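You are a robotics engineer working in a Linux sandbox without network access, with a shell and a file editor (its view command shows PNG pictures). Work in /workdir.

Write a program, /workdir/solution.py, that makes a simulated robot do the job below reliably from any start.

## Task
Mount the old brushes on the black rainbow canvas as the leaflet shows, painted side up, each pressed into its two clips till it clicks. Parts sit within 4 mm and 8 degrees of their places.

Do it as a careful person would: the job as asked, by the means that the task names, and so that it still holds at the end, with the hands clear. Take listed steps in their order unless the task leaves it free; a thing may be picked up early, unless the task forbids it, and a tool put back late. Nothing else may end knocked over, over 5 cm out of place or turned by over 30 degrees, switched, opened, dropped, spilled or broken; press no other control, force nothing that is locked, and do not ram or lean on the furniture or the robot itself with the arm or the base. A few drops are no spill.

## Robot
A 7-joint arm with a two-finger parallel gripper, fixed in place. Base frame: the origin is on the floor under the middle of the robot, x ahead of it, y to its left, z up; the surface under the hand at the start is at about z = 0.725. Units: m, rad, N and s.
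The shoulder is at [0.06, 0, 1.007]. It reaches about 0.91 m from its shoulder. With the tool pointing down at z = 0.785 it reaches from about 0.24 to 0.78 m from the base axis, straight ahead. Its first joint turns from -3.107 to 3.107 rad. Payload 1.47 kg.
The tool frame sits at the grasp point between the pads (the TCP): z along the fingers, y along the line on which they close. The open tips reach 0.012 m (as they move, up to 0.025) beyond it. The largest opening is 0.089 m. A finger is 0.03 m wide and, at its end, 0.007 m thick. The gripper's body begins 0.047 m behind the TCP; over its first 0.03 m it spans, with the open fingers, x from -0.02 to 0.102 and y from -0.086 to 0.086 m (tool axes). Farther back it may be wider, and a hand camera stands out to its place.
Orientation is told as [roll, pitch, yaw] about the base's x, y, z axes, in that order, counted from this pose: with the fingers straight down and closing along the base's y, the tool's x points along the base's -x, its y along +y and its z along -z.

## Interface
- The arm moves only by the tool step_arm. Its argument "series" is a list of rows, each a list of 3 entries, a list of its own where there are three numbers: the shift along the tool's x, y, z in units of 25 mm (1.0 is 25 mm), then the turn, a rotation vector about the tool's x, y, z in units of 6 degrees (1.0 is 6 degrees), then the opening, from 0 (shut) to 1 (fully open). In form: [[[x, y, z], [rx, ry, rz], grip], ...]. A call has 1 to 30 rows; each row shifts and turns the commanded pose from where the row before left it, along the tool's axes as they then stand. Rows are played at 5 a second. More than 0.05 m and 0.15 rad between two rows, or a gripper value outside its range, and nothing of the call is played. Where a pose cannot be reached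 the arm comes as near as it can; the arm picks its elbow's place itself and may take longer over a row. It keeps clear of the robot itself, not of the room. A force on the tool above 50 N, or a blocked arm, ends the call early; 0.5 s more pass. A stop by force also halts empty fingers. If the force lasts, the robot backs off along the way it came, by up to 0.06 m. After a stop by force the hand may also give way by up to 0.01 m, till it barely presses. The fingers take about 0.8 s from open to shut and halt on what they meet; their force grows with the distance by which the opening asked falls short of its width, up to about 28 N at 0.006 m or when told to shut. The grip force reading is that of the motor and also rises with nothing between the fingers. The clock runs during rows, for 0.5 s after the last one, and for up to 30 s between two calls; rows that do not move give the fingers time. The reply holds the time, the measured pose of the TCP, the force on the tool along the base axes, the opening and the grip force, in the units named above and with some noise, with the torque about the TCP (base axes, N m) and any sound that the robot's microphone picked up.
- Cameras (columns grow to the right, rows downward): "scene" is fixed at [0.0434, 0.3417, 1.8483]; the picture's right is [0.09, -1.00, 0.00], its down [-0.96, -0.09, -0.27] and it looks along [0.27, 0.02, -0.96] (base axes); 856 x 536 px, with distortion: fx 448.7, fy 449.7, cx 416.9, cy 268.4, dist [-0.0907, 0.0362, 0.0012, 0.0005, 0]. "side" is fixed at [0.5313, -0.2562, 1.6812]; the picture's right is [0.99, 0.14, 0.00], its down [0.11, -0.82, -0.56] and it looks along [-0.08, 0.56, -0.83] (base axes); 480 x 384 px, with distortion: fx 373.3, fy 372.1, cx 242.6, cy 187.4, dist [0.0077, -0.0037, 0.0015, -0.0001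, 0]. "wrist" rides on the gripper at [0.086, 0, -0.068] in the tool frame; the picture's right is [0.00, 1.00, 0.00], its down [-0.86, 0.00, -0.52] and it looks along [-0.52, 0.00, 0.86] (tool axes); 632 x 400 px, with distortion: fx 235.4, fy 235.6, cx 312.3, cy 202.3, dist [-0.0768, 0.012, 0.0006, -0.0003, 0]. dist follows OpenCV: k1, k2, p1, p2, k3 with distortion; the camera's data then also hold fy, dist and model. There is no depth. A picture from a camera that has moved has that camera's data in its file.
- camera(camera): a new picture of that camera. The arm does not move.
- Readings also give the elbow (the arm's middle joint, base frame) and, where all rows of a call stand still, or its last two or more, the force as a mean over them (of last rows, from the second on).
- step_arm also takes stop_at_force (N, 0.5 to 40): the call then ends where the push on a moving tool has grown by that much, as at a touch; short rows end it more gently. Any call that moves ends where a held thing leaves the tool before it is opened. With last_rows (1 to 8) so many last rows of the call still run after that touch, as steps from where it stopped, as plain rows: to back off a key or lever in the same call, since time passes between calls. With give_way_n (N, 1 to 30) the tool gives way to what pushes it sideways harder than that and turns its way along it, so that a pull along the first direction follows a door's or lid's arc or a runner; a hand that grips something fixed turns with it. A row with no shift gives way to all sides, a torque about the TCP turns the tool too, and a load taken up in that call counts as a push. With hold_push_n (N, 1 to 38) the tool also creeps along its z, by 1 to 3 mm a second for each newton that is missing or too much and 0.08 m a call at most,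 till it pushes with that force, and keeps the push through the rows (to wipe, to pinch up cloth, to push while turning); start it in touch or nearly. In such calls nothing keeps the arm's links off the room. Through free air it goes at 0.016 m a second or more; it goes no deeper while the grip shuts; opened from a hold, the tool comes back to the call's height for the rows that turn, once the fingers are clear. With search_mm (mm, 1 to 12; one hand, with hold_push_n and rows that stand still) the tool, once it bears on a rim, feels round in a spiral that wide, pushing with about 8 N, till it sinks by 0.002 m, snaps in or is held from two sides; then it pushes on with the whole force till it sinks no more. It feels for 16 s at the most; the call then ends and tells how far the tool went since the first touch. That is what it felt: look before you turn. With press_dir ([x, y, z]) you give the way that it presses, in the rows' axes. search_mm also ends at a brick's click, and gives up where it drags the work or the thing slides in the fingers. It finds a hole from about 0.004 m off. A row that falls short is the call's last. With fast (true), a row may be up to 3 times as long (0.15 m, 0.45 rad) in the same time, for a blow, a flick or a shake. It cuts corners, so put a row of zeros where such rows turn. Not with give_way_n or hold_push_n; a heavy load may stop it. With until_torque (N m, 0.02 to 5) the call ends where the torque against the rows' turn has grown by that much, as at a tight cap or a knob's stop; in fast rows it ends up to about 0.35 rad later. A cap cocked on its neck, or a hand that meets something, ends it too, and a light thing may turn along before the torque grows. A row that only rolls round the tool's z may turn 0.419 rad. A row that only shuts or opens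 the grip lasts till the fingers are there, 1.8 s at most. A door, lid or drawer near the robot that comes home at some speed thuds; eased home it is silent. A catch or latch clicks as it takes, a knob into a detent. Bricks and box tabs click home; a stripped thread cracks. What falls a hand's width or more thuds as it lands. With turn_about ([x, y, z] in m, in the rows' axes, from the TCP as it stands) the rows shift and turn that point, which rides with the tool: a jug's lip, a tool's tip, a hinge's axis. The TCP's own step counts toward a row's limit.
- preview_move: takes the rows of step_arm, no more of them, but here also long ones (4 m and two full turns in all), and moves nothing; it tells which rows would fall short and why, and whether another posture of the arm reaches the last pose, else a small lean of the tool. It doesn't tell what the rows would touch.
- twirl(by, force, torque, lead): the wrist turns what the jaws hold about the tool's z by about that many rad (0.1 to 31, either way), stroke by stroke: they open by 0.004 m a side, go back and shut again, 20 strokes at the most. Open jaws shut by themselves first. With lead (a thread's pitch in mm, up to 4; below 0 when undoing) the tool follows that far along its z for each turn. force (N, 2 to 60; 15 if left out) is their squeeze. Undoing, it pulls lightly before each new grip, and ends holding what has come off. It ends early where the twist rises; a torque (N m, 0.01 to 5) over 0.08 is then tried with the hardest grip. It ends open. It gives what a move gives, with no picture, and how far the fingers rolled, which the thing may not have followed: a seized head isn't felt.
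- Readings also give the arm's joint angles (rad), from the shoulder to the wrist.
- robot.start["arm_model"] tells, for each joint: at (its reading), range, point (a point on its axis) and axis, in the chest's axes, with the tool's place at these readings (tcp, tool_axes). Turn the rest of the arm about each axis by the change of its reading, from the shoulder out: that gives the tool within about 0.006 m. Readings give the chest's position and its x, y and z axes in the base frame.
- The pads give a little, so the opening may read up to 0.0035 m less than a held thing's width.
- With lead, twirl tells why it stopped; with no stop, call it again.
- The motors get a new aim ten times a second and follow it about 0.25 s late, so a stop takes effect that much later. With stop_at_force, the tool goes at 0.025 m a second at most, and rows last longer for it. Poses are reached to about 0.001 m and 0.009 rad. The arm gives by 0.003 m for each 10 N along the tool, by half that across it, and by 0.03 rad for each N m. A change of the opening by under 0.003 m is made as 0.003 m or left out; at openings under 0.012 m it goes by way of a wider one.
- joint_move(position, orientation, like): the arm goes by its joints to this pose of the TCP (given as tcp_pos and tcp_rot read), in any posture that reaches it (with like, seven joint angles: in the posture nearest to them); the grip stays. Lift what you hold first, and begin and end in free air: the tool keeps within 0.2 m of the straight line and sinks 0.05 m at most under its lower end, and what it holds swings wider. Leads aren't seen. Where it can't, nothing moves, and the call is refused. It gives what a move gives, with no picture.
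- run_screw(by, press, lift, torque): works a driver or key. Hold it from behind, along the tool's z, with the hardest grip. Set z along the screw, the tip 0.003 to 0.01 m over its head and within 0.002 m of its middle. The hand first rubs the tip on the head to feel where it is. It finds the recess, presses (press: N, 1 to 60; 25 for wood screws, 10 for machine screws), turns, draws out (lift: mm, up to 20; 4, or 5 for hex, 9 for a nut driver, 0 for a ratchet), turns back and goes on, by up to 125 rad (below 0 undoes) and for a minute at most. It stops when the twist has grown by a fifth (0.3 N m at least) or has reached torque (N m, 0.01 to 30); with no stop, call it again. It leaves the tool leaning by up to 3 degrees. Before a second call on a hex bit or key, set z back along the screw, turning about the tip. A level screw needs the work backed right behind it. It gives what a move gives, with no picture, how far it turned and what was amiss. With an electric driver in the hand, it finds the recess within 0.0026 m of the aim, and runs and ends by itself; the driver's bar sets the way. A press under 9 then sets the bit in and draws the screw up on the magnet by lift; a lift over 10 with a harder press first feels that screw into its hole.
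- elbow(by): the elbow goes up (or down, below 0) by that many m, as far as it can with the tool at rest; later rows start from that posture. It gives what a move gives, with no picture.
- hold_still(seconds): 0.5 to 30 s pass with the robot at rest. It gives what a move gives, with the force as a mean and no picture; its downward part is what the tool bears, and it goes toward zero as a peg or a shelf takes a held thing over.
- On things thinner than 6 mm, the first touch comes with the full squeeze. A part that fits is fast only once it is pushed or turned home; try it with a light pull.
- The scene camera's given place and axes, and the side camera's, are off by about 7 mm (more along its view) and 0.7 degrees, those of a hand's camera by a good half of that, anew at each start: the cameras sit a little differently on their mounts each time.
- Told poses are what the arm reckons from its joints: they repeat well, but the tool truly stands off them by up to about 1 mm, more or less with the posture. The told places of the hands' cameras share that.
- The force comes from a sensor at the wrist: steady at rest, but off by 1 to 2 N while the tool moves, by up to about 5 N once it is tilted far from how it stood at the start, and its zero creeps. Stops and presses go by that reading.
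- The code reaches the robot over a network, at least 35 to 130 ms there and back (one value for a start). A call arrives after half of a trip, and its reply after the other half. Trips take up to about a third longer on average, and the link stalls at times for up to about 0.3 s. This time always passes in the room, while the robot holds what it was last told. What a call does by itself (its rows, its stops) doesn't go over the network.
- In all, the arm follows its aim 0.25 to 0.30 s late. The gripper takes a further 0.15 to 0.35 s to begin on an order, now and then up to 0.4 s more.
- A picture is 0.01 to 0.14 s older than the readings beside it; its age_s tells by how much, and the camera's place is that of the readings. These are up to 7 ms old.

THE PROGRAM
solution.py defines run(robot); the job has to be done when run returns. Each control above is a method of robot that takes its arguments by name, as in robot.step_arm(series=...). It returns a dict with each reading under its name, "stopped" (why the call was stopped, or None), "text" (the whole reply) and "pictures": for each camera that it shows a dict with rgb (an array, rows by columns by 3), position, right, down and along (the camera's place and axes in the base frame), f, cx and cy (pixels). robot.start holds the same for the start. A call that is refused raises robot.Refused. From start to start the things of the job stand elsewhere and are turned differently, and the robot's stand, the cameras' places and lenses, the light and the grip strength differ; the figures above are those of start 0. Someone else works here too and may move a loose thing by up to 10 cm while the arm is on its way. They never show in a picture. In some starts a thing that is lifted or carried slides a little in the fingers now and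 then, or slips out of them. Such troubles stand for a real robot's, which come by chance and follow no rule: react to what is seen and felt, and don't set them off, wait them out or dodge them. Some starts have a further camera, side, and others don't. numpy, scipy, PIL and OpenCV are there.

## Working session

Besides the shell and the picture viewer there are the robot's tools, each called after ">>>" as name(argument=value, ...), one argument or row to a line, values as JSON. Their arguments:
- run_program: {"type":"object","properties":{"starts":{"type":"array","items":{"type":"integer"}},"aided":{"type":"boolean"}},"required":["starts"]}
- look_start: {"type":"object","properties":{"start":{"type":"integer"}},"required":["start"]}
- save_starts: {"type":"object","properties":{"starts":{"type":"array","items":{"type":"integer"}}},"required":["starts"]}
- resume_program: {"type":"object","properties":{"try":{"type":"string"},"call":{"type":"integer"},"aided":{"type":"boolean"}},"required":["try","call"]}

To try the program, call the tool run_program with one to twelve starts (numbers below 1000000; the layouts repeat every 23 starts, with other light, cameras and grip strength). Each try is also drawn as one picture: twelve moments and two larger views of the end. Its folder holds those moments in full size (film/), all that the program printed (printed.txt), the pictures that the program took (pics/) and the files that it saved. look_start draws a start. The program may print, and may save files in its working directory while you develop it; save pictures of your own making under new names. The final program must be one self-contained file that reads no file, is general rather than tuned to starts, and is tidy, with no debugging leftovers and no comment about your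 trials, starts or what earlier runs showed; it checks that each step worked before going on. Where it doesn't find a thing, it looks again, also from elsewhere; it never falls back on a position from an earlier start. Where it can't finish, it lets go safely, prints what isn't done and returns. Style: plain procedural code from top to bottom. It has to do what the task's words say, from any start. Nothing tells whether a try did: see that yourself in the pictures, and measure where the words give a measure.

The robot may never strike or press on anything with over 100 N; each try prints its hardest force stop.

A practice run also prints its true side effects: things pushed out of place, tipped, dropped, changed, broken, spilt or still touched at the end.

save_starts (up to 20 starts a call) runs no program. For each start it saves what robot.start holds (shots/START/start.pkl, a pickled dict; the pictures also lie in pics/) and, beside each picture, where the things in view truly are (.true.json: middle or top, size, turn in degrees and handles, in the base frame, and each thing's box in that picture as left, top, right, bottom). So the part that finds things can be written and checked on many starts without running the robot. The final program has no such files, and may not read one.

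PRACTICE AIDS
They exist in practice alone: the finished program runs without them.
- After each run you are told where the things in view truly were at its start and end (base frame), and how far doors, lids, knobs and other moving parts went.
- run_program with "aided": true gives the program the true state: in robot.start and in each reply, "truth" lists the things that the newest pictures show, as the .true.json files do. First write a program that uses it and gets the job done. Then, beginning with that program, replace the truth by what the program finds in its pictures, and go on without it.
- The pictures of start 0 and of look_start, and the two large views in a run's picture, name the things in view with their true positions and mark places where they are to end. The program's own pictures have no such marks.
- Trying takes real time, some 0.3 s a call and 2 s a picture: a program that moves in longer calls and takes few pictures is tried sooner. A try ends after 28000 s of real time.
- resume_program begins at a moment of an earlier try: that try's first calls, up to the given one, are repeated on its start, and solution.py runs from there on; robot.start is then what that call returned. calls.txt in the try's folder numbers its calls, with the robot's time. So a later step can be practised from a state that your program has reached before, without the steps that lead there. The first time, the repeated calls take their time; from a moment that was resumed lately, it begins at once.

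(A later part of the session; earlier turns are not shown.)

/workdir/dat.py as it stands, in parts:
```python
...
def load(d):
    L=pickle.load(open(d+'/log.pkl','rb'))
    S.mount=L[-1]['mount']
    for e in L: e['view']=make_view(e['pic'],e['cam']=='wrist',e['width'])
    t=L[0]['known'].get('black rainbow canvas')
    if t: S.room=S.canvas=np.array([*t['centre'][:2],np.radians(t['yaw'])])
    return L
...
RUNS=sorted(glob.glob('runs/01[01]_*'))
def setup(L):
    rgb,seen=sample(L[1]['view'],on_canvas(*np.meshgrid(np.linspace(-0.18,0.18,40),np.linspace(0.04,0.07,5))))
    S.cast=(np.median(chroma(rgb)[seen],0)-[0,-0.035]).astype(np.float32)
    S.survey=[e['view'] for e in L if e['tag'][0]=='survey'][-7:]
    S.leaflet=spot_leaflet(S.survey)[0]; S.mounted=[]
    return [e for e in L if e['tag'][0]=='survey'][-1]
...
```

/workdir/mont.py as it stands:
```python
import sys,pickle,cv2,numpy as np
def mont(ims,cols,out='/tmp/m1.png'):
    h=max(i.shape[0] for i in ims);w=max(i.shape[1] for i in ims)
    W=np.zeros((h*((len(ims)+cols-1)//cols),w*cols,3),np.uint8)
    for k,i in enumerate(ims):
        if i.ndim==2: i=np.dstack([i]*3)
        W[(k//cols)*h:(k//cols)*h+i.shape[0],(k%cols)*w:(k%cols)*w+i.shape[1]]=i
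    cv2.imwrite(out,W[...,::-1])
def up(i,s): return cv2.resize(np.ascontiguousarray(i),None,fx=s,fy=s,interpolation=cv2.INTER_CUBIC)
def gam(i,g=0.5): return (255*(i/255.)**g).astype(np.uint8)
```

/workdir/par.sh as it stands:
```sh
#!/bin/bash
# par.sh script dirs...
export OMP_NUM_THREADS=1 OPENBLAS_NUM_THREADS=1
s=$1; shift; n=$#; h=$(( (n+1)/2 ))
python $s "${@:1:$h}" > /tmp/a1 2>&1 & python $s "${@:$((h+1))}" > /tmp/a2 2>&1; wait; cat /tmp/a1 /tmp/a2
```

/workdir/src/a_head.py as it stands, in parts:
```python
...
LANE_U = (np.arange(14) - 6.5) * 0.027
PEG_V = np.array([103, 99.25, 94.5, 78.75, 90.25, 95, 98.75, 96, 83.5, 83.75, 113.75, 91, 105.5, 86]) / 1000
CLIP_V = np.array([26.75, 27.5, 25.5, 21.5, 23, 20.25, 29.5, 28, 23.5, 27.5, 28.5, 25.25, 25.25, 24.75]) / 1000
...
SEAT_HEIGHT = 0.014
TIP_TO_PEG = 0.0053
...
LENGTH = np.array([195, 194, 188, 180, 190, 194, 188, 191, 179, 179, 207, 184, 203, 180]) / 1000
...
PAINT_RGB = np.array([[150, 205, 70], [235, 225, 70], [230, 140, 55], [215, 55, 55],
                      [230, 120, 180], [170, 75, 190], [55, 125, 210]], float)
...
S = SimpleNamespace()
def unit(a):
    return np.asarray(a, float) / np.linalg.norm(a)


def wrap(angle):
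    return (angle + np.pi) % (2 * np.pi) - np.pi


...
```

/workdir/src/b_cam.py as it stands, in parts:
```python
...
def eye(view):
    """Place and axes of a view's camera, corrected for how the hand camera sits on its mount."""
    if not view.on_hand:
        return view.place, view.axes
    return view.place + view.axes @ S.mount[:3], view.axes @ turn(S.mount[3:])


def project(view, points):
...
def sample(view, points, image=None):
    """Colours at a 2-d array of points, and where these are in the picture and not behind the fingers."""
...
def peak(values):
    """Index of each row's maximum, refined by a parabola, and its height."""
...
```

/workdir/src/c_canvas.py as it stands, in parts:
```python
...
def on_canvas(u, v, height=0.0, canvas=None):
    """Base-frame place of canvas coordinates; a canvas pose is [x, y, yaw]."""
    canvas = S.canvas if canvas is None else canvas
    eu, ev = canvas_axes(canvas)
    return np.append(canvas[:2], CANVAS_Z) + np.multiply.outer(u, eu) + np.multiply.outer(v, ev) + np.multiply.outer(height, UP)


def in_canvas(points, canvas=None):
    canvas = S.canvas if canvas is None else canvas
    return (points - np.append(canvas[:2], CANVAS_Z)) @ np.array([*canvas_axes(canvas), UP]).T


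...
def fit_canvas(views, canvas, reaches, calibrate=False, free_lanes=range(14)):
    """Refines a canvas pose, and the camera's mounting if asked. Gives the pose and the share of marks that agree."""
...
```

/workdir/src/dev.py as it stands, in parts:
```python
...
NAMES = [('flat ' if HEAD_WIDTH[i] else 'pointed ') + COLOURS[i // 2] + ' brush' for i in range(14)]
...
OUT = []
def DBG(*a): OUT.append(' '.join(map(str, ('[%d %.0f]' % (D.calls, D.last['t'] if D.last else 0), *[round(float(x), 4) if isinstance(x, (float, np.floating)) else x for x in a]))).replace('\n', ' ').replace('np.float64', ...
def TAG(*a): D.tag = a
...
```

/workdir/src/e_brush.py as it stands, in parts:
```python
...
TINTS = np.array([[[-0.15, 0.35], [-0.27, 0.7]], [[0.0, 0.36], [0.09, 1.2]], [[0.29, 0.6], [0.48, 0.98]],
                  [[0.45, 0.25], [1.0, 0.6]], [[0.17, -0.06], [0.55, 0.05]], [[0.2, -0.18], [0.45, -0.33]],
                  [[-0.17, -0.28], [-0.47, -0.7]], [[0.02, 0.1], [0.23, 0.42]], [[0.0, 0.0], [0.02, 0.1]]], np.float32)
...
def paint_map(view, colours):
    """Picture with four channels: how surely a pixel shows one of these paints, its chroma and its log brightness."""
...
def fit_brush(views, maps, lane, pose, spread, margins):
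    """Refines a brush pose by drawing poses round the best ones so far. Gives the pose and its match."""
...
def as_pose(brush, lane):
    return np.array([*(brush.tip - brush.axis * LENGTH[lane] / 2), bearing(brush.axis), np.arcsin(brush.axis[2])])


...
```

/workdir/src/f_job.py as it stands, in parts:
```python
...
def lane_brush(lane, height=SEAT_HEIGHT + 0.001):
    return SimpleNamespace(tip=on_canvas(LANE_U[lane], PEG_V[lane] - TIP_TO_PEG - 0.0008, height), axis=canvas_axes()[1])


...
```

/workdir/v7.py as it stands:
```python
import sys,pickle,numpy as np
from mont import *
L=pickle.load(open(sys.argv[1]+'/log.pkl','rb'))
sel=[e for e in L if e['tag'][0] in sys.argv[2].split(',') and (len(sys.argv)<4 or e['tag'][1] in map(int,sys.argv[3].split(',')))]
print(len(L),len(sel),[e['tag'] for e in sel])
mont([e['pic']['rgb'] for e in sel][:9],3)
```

View /tmp/m1.png

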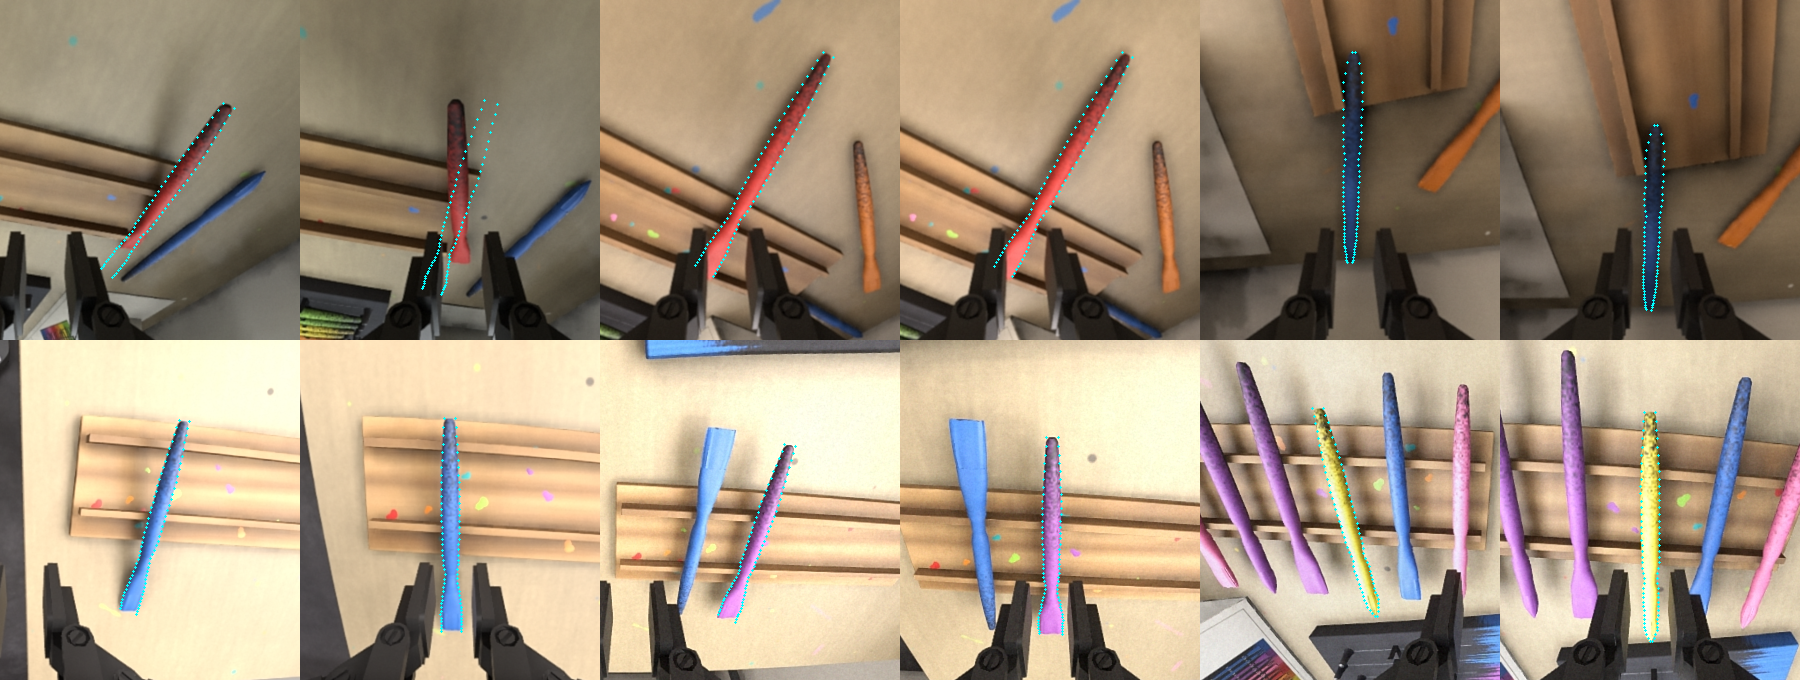

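```bash
cd /workdir; cat > v16.py <<'EOF'
from dat import *
ims=[]
for d in RUNS:
    L=load(d)
    for k in range(14):
        es=[e for e in L if e['tag']==('lane',k)]
        if not es: continue
        t=es[-1]['known'][NAMES[k]];c=es[-1]['known']['black rainbow canvas'];c=np.array([*c['centre'][:2],np.radians(c['yaw'])])
        o=(in_canvas(np.array(t['centre']),c)-[LANE_U[k],PEG_V[k]-TIP_TO_PEG-LENGTH[k]/2,SEAT_HEIGHT])*1000
        if t['tilt']>3 or np.abs(o).max()>2.2:
            print(d,k,o.round(1),t['tilt'],t['yaw']-np.degrees(c[2]))
            for e in es:
                x=int(np.clip(project(e['view'],on_canvas(LANE_U[k],0.03,0.015,c)[None])[0,0]-100,0,431));ims.append(e['pic']['rgb'][:330,x:x+190])
mont(ims,10)
EOF
python v16.py
```

```text
runs/010_start0 9 [-0.2 -1.   0. ] 45 -1.0
runs/010_start13 3 [ 0.  -2.6  1. ] 1 0.0
runs/010_start13 5 [-0.4 -2.6  1. ] 1 0.0
runs/011_start16 12 [-0.   0.1  0. ] 90 45.0
runs/011_start17 7 [-0.5 -2.2  1. ] 1 1.0
runs/011_start18 3 [-0.5 -0.5  1. ] 27 0.0
runs/011_start18 8 [-0.1 -0.8  0. ] 90 192.0
runs/011_start20 4 [0.5 0.  0. ] 45 1.0
runs/011_start20 9 [ 0.3 -0.1  4. ] 158 1.0
runs/011_start20 13 [ 0.4 -0.8  0. ] 45 -1.0
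runs/011_start4 12 [ 0.1 -0.6  0. ] 45 0.0
runs/011_start8 1 [ 0.1 -2.4  1. ] 1 1.0
runs/011_start8 9 [-0.3 -1.   4. ] 122 -9.0
```

View /tmp/m1.png

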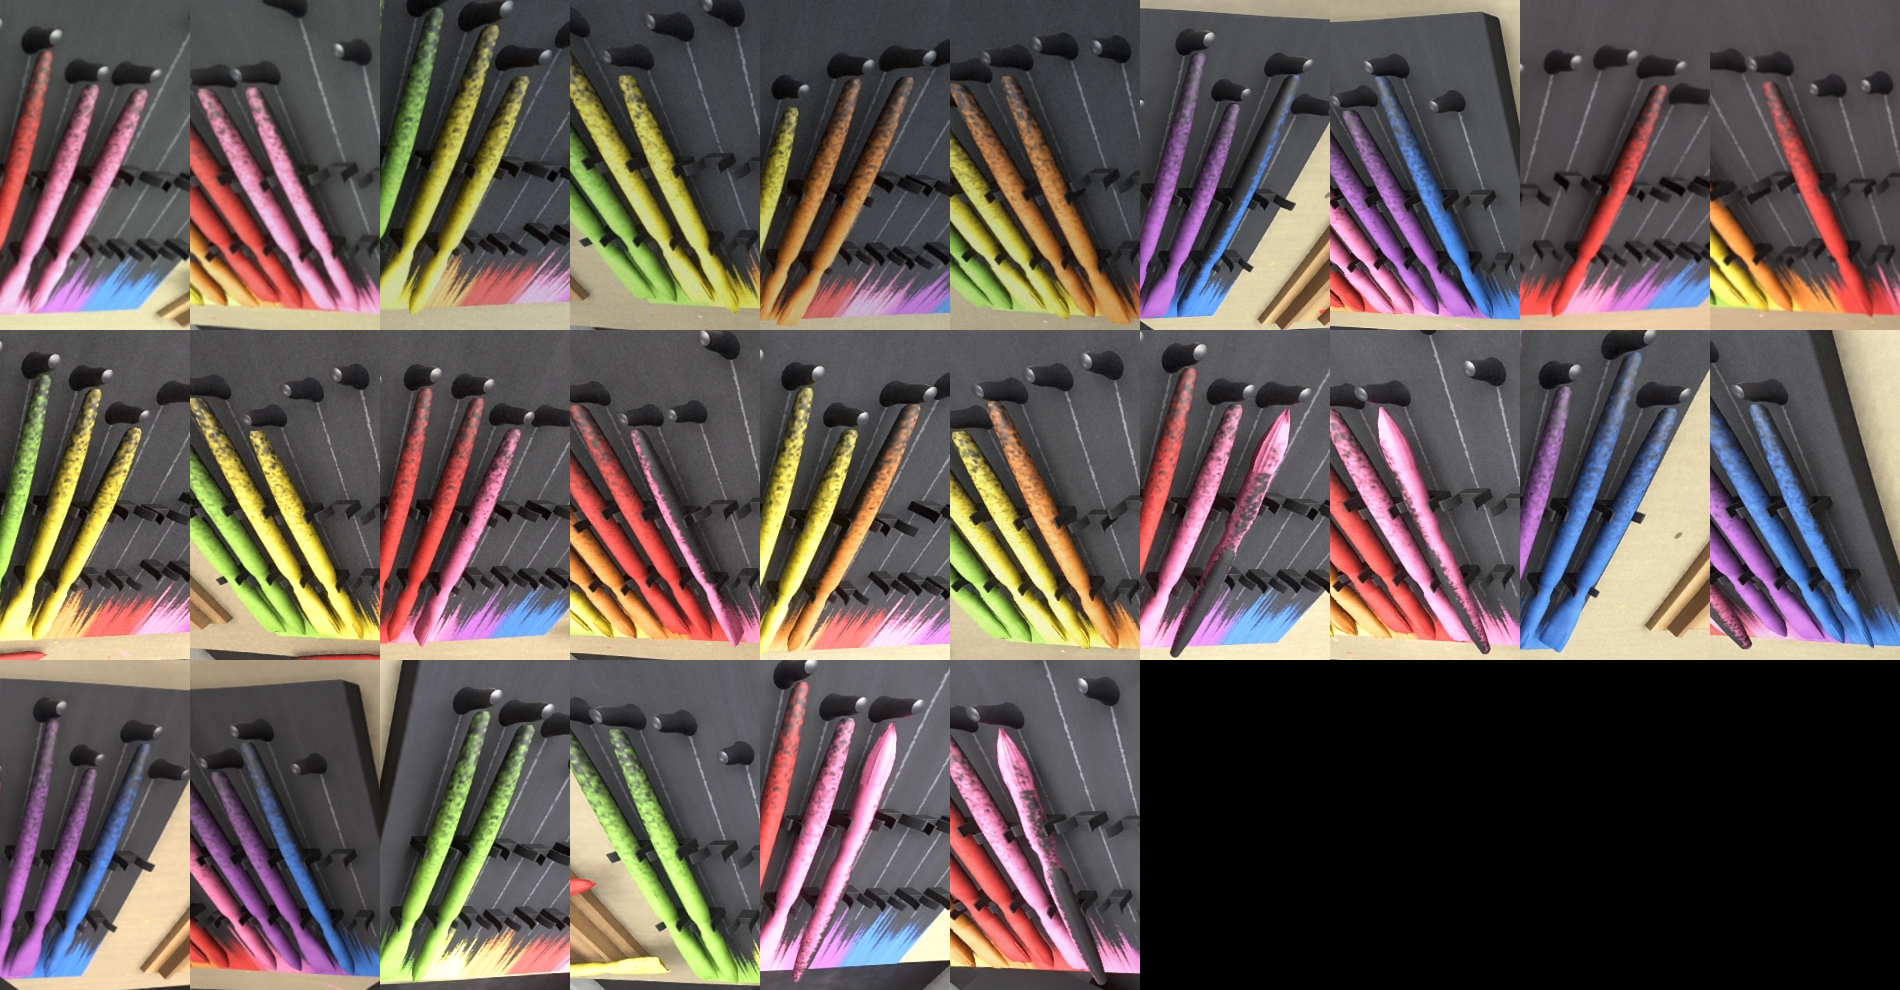

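```bash
cd /workdir; cat > v17.py <<'EOF'
from dat import *
ims=[]
for d in sys.argv[1:]:
    L=load(d);setup(L);out=[]
    for k in range(14):
        es=[e for e in L if e['tag']==('lane',k)]
        if not es: continue
        t=es[-1]['known'][NAMES[k]]
        views=[e['view'] for e in es[:2]]
        S.canvas,share=fit_canvas(views,es[0]['canvas'],[0.003,0.002],free_lanes=range(k+1,14))
        b=lane_brush(k);s=np.arange(0.035,LENGTH[k]-0.082,0.001);clip=PEG_V[k]-TIP_TO_PEG-CLIP_V[k];s=s[np.abs(s-clip)>0.009]
        tt=np.arange(-0.009,0.0091,0.00025);w=[];P=[]
        for v in views:
            n=unit(np.cross(b.axis,eye(v)[0]-b.tip));n*=np.sign(n[2])
            val,seen=sample(v,(b.tip-np.outer(s,b.axis))[:,None]+tt[None,:,None]*n,paint_map(v,[k//2]))
            dirn=unit(TINTS[k//2,1]);lin=((val[...,1:3]-[0,-0.035])@dirn).mean(0)/(TINTS[k//2].mean(0)@dirn)
            pr=val[...,0].mean(0);w.append([pr.sum()*0.25,np.clip(lin/0.7-0.1,0,1).sum()*0.25,(pr@tt)/pr.sum()*1000]);P.append(lin)
        w=np.array(w)
        out.append('%d:%.1f,%.1f|%.1f,%.1f%s'%(k,w[0,0],w[1,0],w[0,1],w[1,1],' T%d'%t['tilt'] if t['tilt']>3 else ''))
        if t['tilt']>3 or k in(3,4,8,10):
            im=np.zeros((110,150,3),np.uint8)
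            for p,c in zip(P,[(255,80,80),(80,255,80)]): cv2.polylines(im,[np.column_stack([np.arange(len(p))*2,100-p*55]).astype(np.int32)],False,c)
            cv2.line(im,(24,0),(24,110),(80,80,80));cv2.line(im,(120,0),(120,110),(80,80,80));cv2.line(im,(0,100),(150,100),(80,80,80))
            cv2.putText(im,'%s/%d T%d'%(d[14:],k,t['tilt']),(2,12),0,0.45,(255,255,255));ims.append(im)
    print(d[9:],' '.join(out))
mont(ims,12)
EOF
python v17.py runs/01[01]*
```

```text
start0 0:11.8,12.2|12.6,13.7 1:12.1,13.2|12.6,13.6 2:12.0,12.9|11.8,12.7 3:12.2,13.6|12.4,13.0 4:9.9,10.7|12.2,13.4 5:9.6,10.6|12.3,13.2 6:12.3,13.1|12.6,13.6 7:12.4,13.3|12.7,13.8 8:14.3,15.5|14.4,16.0 9:14.9,14.7|14.8,14.9 T45 10:11.2,12.5|12.4,13.1 11:12.3,13.0|12.6,13.3 12:12.6,13.3|12.0,12.9 13:12.4,13.8|11.7,13.2
start13 0:11.7,12.0|12.3,14.1 1:11.9,12.9|12.2,13.7 2:12.0,13.3|11.8,13.4 3:12.3,13.6|12.4,13.7 4:10.3,11.3|12.0,13.4 5:9.6,10.5|11.8,12.9 6:12.1,12.8|12.3,13.4 7:12.2,12.9|12.4,13.5 8:14.1,15.5|13.7,15.7 9:14.6,15.4|13.7,15.3 10:11.0,12.1|12.2,12.6 11:12.2,12.6|12.5,12.8 12:12.4,12.8|11.8,12.4 13:12.3,13.3|11.7,12.8
start1 0:11.8,12.2|12.5,14.2 1:11.9,12.8|12.3,13.3 2:12.3,13.1|12.3,13.9 3:12.4,13.6|13.0,14.6 4:10.5,12.0|12.2,13.7 5:10.5,11.5|12.2,13.4 6:12.1,12.8|12.4,13.4 7:12.3,13.0|12.6,13.5 8:14.2,15.5|14.0,15.7 9:14.6,15.6|14.1,15.5 11:12.2,12.4|12.5,12.7 12:12.6,13.0|12.0,12.6 13:12.2,13.5|11.6,13.1
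start16 0:11.2,12.4|12.4,13.5 1:12.1,12.7|12.4,13.4 2:12.1,13.3|11.9,13.5 3:12.3,13.6|12.4,14.1 4:9.8,11.5|12.1,13.5 5:9.8,11.2|12.2,13.1 6:12.3,12.9|12.6,13.4 7:12.4,13.0|12.7,13.5 8:14.2,15.3|14.1,15.7 9:14.7,15.6|14.3,15.6 10:11.2,12.1|12.2,12.7 11:12.3,12.8|12.5,13.0 12:5.9,12.8|5.3,12.3 T90 13:12.5,13.4|12.0,13.0
start17 0:12.2,12.4|12.7,13.9 1:12.2,13.2|12.6,13.8 2:12.5,13.3|12.6,14.3 3:12.7,13.7|13.2,14.8 4:11.1,11.9|12.6,13.8 7:12.3,12.8|12.6,13.1 8:14.1,15.3|14.1,15.5 9:14.7,14.8|14.2,15.4 10:11.4,12.5|12.4,13.0 11:12.4,12.9|12.6,13.2 12:12.8,13.3|12.2,12.9 13:12.5,13.7|11.9,13.2
start18 0:12.0,12.2|12.8,13.8 1:12.0,12.8|12.6,13.6 2:12.3,13.1|12.1,13.7 3:11.8,13.5|12.6,14.1 T27 4:9.1,11.4|12.0,13.4 5:9.9,10.5|12.3,13.1 6:12.4,12.8|12.5,13.4 7:12.4,13.0|12.6,13.5 8:13.9,9.1|14.4,9.0 T90 9:13.5,14.6|13.6,15.5 10:11.4,12.1|12.4,12.7 11:12.4,12.7|12.7,13.1 13:12.8,13.2|12.3,12.7
start20 0:10.4,11.5|12.3,13.6 1:10.8,12.7|12.2,13.3 2:11.0,12.7|11.1,12.4 3:11.1,12.0|11.8,12.0 4:7.5,9.8|11.0,13.0 T45 5:9.1,8.9|12.0,12.4 6:12.3,12.7|12.4,13.1 7:12.3,13.0|12.5,13.5 8:14.4,15.3|13.9,15.1 9:10.1,12.2|10.0,12.2 T158 10:11.1,11.9|12.2,12.5 11:12.1,12.6|12.4,12.9 12:12.4,12.8|11.7,12.4 13:12.5,10.9|11.9,10.3 T45
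start4 0:12.2,12.3|12.8,14.0 1:11.9,12.7|12.5,13.2 2:12.5,13.1|12.6,13.7 3:12.8,13.4|13.4,14.2 4:10.9,11.0|12.6,13.2 5:10.3,11.4|12.5,13.1 6:12.4,12.7|12.7,13.1 7:12.5,12.9|12.8,13.3 9:14.3,14.3|14.1,14.0 10:11.5,12.3|12.3,12.7 11:12.3,12.7|12.5,13.0 12:12.7,10.8|12.1,10.2 T45 13:12.9,13.4|12.3,13.0
start8 0:10.2,11.6|12.1,13.8 1:11.1,12.1|12.3,13.4 2:11.3,12.0|11.2,11.9 3:10.6,10.0|11.3,10.7 4:8.9,7.8|11.8,12.2 5:8.5,7.8|11.7,12.1 6:12.2,12.7|12.3,13.2 7:12.2,12.9|12.4,13.4 8:14.3,14.9|13.3,13.7 9:13.0,11.0|12.0,10.8 T122 10:11.0,12.1|12.3,12.6 11:12.1,12.7|12.4,12.8 12:12.3,12.9|11.6,12.3 13:12.2,13.4|11.6,12.8
start9 0:11.8,11.9|12.4,13.8 1:11.9,12.6|12.4,13.0 3:12.4,12.2|12.0,11.3 5:9.3,7.9|12.0,11.4 6:12.3,12.6|12.6,13.0 7:12.3,12.9|12.6,13.3 8:14.4,15.7|14.4,15.2 9:14.8,15.9|13.5,14.7 10:11.1,12.1|12.2,12.6 11:12.1,12.7|12.5,12.9 12:12.4,12.9|11.8,12.4 13:12.2,13.5|11.7,12.9
```

View /tmp/m1.png

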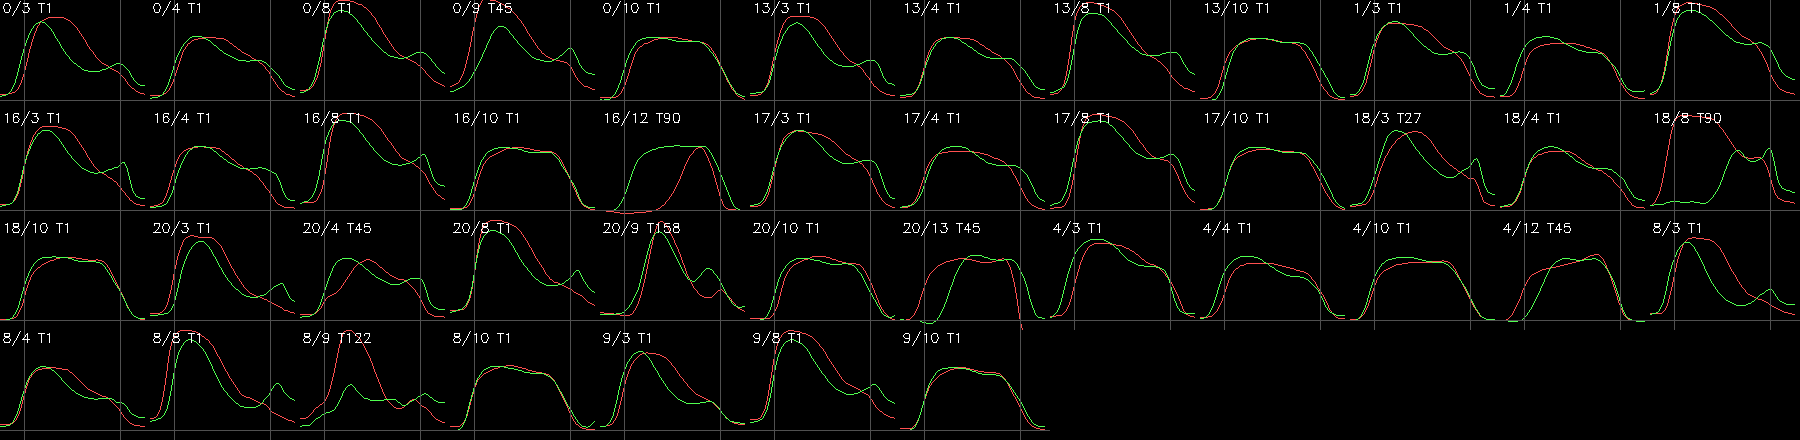

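```bash
cd /workdir; cat > v18.py <<'EOF'
from dat import *
R=[]
tt=np.arange(-0.010,0.0101,0.00025)
for d in RUNS:
    L=load(d);setup(L)
    for k in range(14):
        es=[e for e in L if e['tag']==('lane',k)]
        if not es: continue
        t=es[-1]['known'][NAMES[k]]
        views=[e['view'] for e in es[:2]]
        S.canvas,share=fit_canvas(views,es[0]['canvas'],[0.003,0.002],free_lanes=range(k+1,14))
        b=lane_brush(k);s=np.arange(-0.015,0.13,0.0005);P=[]
        for v in views:
            n=unit(np.cross(b.axis,eye(v)[0]-b.tip));n*=np.sign(n[2])
            P.append(sample(v,(b.tip-np.outer(s,b.axis))[:,None]+tt[None,:,None]*n)[0])
        c=es[-1]['known']['black rainbow canvas'];c=np.array([*c['centre'][:2],np.radians(c['yaw'])])
        o=(in_canvas(np.array(t['centre']),c)-[LANE_U[k],PEG_V[k]-TIP_TO_PEG-LENGTH[k]/2,SEAT_HEIGHT])*1000
        R.append((d[14:],k,t['tilt'],np.array(P),o,share))
pickle.dump(R,open('/tmp/lanes.pkl','wb'))
EOF
python v18.py; cat > v19.py <<'EOF'
from dat import *
R=pickle.load(open('/tmp/lanes.pkl','rb'));tt=np.arange(-0.010,0.0101,0.00025)*1000;s0=np.arange(-0.015,0.13,0.0005)
print('share',np.percentile([r[5] for r in R],[0,5,50]))
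def edges(p,fr):
    p=p-min(p[:6].mean(),p[-6:].mean());th=fr*np.percentile(p[16:65],75);i=np.argmax(p[16:65])+16
    a=np.where(p>th)[0];a0,a1=a[0],a[-1]
    return tt[a0],tt[a1]
for name in('lin','max','mix'):
  for fr in(0.3,0.5):
    X=[];Z=[]
    for d,k,tilt,P,o,sh in R:
        clip=PEG_V[k]-TIP_TO_PEG-CLIP_V[k];m=(s0>0.03)&(s0<LENGTH[k]-0.082)&(np.abs(s0-clip)>0.009)
        Q=P[:,m];w=PAINT_RGB[k//2]-PAINT_RGB[k//2].mean();w/=np.linalg.norm(w)
        f={'lin':Q@w,'max':Q.max(-1),'mix':(Q@w)/(Q.mean(-1)+60)}[name].mean(1)
        e=np.array([edges(f[0],fr),edges(f[1],fr)])
        x=[e[0,0],e[1,0],e[0,1],e[1,1],e[0,0]-e[1,0],(e[0,1]-e[0,0])-(e[1,1]-e[1,0])]
        if tilt<=3: X.append(x)
        elif tilt<60: Z.append('%s/%d T%d %.1f %.1f'%(d,k,tilt,x[4],x[5]))
    X=np.array(X);print(name,fr,X.mean(0).round(2),X.std(0).round(2),'range',X[:,4].min(),X[:,4].max(),X[:,5].min(),X[:,5].max(),Z)
EOF
python v19.py
```

```text
share [0.524 0.73  0.875]
lin 0.3 [-5.43 -5.67  6.02  6.45  0.24 -0.68] [1.29 0.49 0.41 1.16 1.27 1.79] range -4.750000000000004 1.7500000000000018 -5.0000000000000036 5.5000000000000036 ['0/9 T45 -1.5 1.0', '18/3 T27 1.5 -2.0', '20/4 T45 2.3 -2.5', '20/13 T45 -7.5 6.8', '4/12 T45 -1.5 1.5']
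lin 0.5 [-3.8  -4.96  5.44  5.47  1.17 -1.2 ] [0.64 0.54 0.51 0.78 0.66 0.77] range -0.75 2.7500000000000027 -2.2500000000000036 2.7500000000000018 ['0/9 T45 -1.0 0.2', '18/3 T27 2.0 -2.5', '20/4 T45 2.5 -3.0', '20/13 T45 -3.5 2.8', '4/12 T45 -0.5 0.5']
max 0.3 [-3.12 -4.99  7.35  6.38  1.87 -0.9 ] [0.5  0.56 0.94 1.17 0.66 1.46] range 0.25 4.0000000000000036 -6.000000000000005 2.2500000000000018 ['0/9 T45 -0.3 0.8', '18/3 T27 2.3 -2.3', '20/4 T45 2.5 -1.5', '20/13 T45 -1.0 4.5', '4/12 T45 0.0 3.3']
max 0.5 [-2.06 -4.05  6.4   5.94  2.   -1.53] [0.53 0.63 1.11 1.29 0.69 1.74] range 0.5000000000000004 3.7500000000000036 -6.750000000000007 2.5000000000000036 ['0/9 T45 0.2 0.0', '18/3 T27 2.0 -2.0', '20/4 T45 2.3 -2.3', '20/13 T45 -0.5 4.3', '4/12 T45 0.3 0.0']
mix 0.3 [-6.13 -6.27  6.02  6.95  0.14 -1.07] [0.51 0.48 0.51 1.14 0.69 1.29] range -4.0000000000000036 1.2500000000000009 -6.0000000000000036 3.2500000000000036 ['0/9 T45 -1.3 -0.2', '18/3 T27 0.5 -1.2', '20/4 T45 0.8 -1.5', '20/13 T45 -4.3 3.0', '4/12 T45 -2.3 2.0']
mix 0.5 [-5.54 -5.83  5.18  5.54  0.29 -0.66] [0.4  0.49 0.88 1.17 0.57 0.81] range -1.5000000000000009 1.7500000000000009 -4.0000000000000036 2.2500000000000018 ['0/9 T45 -1.5 -2.0', '18/3 T27 1.0 -1.8', '20/4 T45 2.0 -3.0', '20/13 T45 -3.8 2.8', '4/12 T45 -2.3 2.0']
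```

```bash
cd /workdir; cat > v20.py <<'EOF'
from dat import *
for d in sys.argv[1:]:
    L=load(d);setup(L);out=[];E=[];H=[]
    for k in range(14):
        es=[e for e in L if e['tag']==('lane',k)]
        if not es: continue
        t=es[-1]['known'][NAMES[k]]
        views=[e['view'] for e in es[:2]]
        S.canvas,share=fit_canvas(views,es[0]['canvas'],[0.003,0.002],free_lanes=range(k+1,14))
        c=es[-1]['known']['black rainbow canvas'];c=np.array([*c['centre'][:2],np.radians(c['yaw'])])
        tgt=[LANE_U[k],PEG_V[k]-TIP_TO_PEG-LENGTH[k]/2,SEAT_HEIGHT]
        o=(in_canvas(np.array(t['centre']),c)-tgt)*1000
        maps=[paint_map(v,[k//2]) for v in views]
        p,m=fit_brush(views,maps,k,as_pose(lane_brush(k),k),[0.002,0.002,0.002,0.01,0.02],[0.0025]*3+[0.0015]*3+[0.001]*3)
        f=(in_canvas(p[:3])-tgt)*1000
        if t['tilt']<3: E.append([*(f-o),np.degrees(wrap(p[3]-S.canvas[2]-np.pi/2)),np.degrees(p[4]),m])
        else: out.append('%d T%d %s %.2f'%(k,t['tilt'],(f-o).round(1),m))
        e=[e for e in L if e['tag']==('carry',k)][-1];e0=[e for e in L if e['tag']==('shut',k)][-1]
    E=np.array(E);print(d[9:],E.mean(0).round(2),E.std(0).round(2),E[:,1].round(1),E[:,-1].min().round(2),out)
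EOF
./par.sh v20.py runs/01[01]*; python v7.py runs/011_start9 shut,carry 3,7,10,13
```

```text
start0 [-0.49  0.8   0.91 -0.2  -1.42  0.49] [0.49 0.75 0.37 0.33 0.39 0.09] [-0.3  0.4  0.5 -0.2  1.   0.5  0.3  0.8  2.5  0.6  1.8  1.7  0.9] 0.25 ['9 T45 [-0.3 -0.1  2. ] 0.26']
start13 [ 0.04  0.83  0.48 -0.02 -1.41  0.52] [0.51 1.03 0.23 0.35 0.25 0.1 ] [ 0.5  0.5  0.7 -0.4  0.8  3.5  0.4  0.9  0.1  2.5  1.3  0.6 -0.5  0.7] 0.3 []
start1 [ 0.37 -0.17 -0.06 -0.12 -1.54  0.52] [0.53 0.38 0.3  0.32 0.3  0.11] [-0.4 -0.   0.4  0.3 -0.5 -0.2 -0.1 -0.7  0.1 -0.4  0.3 -0.2 -0.8] 0.28 []
start16 [-0.6   0.7   0.76 -0.19 -1.31  0.52] [0.66 0.95 0.41 0.27 0.3  0.1 ] [-1.2  0.   0.1  0.5  1.3  1.   0.2 -0.7  1.8  2.2  1.1  1.6  1.2] 0.28 ['12 T90 [-0.6  0.4  1.1] 0.47']
start17 [-0.43  1.18  1.04 -0.06 -1.47  0.49] [0.64 1.   0.44 0.39 0.38 0.1 ] [ 0.5  1.8  2.3  1.7  0.8 -1.   2.9  0.1  1.2  1.8  1.1  1. ] 0.28 []
start18 [-0.25  0.48  0.61 -0.25 -1.36  0.53] [0.38 0.83 0.25 0.21 0.26 0.09] [-1.   0.1 -0.  -0.3 -0.1  1.1  0.2  1.9  1.1  1.5  0.8] 0.27 ['3 T27 [ 0.8 -0.5  0.6] 0.50', '8 T90 [-3.   0.2  4. ] 0.35']
start20 [-0.22  1.15  0.93 -0.17 -1.24  0.53] [0.73 0.87 0.3  0.33 0.22 0.08] [ 2.5 -0.5  0.4  1.8  0.3  0.8  0.8  2.1  1.   2.1  1.3] 0.3 ['4 T45 [-0.8  1.8  0.9] 0.63', '9 T158 [ 1.1  4.9 -0.4] 0.29', '13 T45 [-1.4  0.5  2.2] 0.49']
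start4 [ 0.24 -0.53  0.23 -0.3  -1.5   0.54] [0.51 1.1  0.34 0.23 0.31 0.08] [-2.2 -2.4  0.1 -0.9 -0.1 -1.5  0.1 -0.   0.7  1.5 -0.6 -1. ] 0.33 ['12 T45 [-0.5  0.6  0.7] 0.47']
start8 [-0.23  1.23  0.27 -0.23 -1.5   0.52] [0.73 1.55 0.84 0.53 0.76 0.09] [ 3.9  3.7  1.7 -1.2  2.7  1.   0.5 -1.1  2.3 -0.3  1.2  0.7  0.9] 0.26 ['9 T122 [ 3.3  8.9 -5.3] 0.19']
start9 [ 0.18  0.64  0.1   0.11 -1.37  0.5 ] [0.61 0.71 0.43 0.41 0.34 0.12] [ 1.   0.7 -0.3  0.1 -0.  -0.4  2.1  0.5  1.   1.1  0.4  1.5] 0.25 []
96 8 [('shut', 3), ('carry', 3), ('shut', 7), ('carry', 7), ('shut', 10), ('carry', 10), ('shut', 13), ('carry', 13)]
```

View /tmp/m1.png

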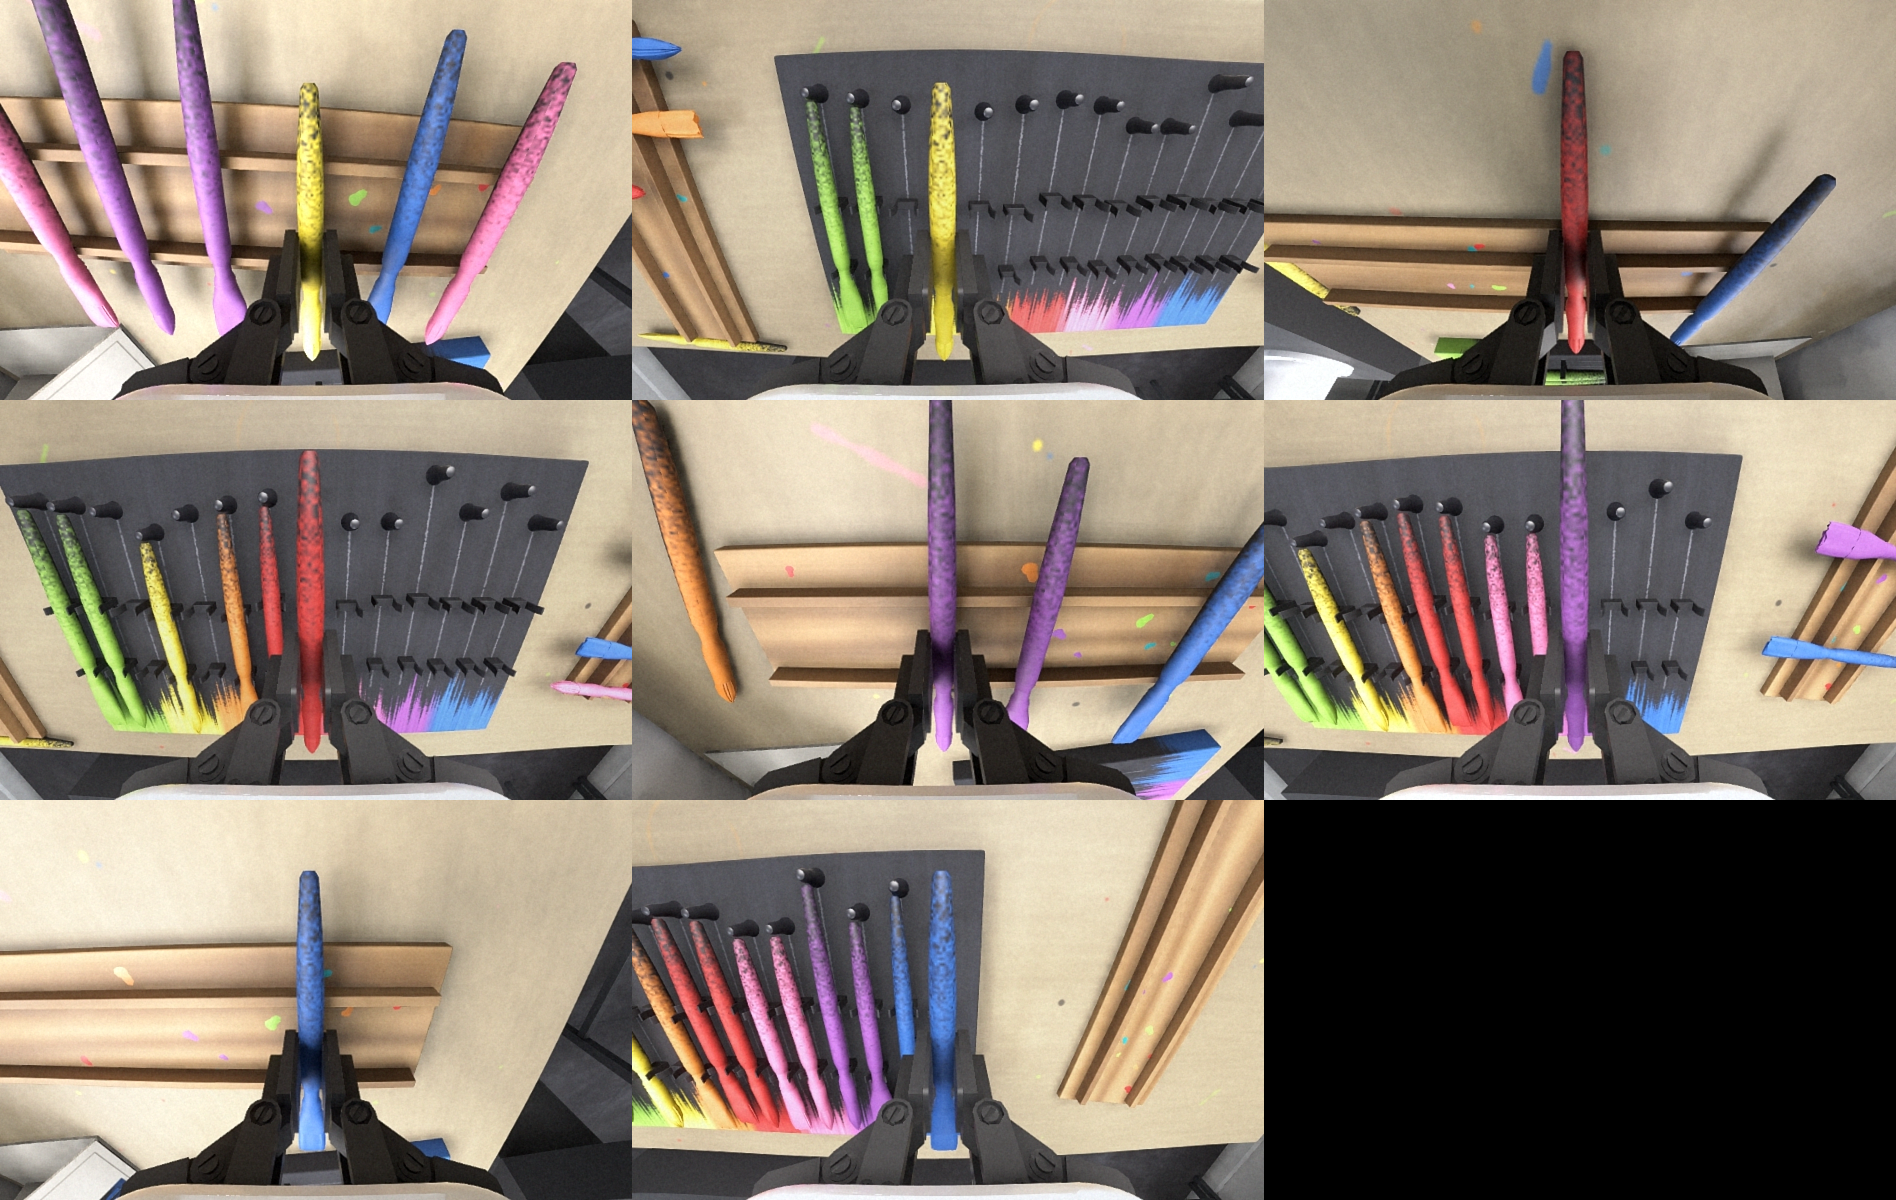

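```bash
cd /workdir; cat > v21.py <<'EOF'
from dat import *
R=pickle.load(open('/tmp/lanes.pkl','rb'));tt=np.arange(-0.010,0.0101,0.00025)*1000;s0=np.arange(-0.015,0.13,0.0005)*1000
ims=[]
for name in('lin','max','mix','both'):
    X=[]
    for d,k,tilt,P,o,sh in R:
        if tilt>100: continue
        Q=P[:,:70,np.abs(tt)<=3];w=PAINT_RGB[k//2]-PAINT_RGB[k//2].mean();w/=np.linalg.norm(w)
        f={'lin':Q@w,'max':Q.max(-1),'mix':(Q@w)/(Q.mean(-1)+60),'both':Q@w+0.5*Q.max(-1)}[name].mean((0,2))
        g=np.convolve(f,[1,1,1,1,0,-1,-1,-1,-1],'same')[10:50]
        i,_=peak(g[None]);X.append([-(s0[10]+i[0]*0.5)-o[1],k])
    X=np.array(X);e=X[:,0];print(name,np.median(e).round(2),e.std().round(2),np.percentile(e,[0,5,25,75,95,100]).round(1),[np.median(e[X[:,1]==k]).round(1) for k in range(14)])
for d,k,tilt,P,o,sh in R[:28]+R[-26:]: ims.append(up(np.vstack([P[0,10:60,20:60],P[1,10:60,20:60]]).astype(np.uint8),(2)))
mont(ims,18)
EOF
python v21.py | sed 's/np.float64//g'
```

```text
lin -0.26 3.0 [-10.2  -8.7  -1.    0.3   1.4   2.7] [(-0.6), (-8.5), (0.1), (-0.0), (-2.8), (0.2), (0.0), (-0.4), (-0.3), (0.2), (-0.5), (-5.1), (0.5), (1.1)]
max 0.97 1.04 [-1.4 -0.6  0.4  1.6  2.6  4.7] [(0.8), (0.8), (0.8), (0.5), (1.1), (0.8), (0.9), (0.5), (0.7), (0.6), (1.6), (1.6), (1.2), (1.7)]
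mix -0.12 2.53 [-9.1 -8.3 -0.7  0.5  1.4  2.6] [(-0.3), (-8.3), (0.1), (-0.0), (-0.6), (0.2), (-0.1), (-0.4), (-0.2), (0.2), (-0.5), (-1.0), (0.4), (1.2)]
both 0.41 1.32 [-8.4 -1.3 -0.2  1.1  2.1  3.9] [(0.4), (0.5), (0.4), (0.3), (0.9), (0.4), (0.4), (-0.1), (-0.1), (0.4), (0.3), (1.2), (0.7), (1.5)]
```

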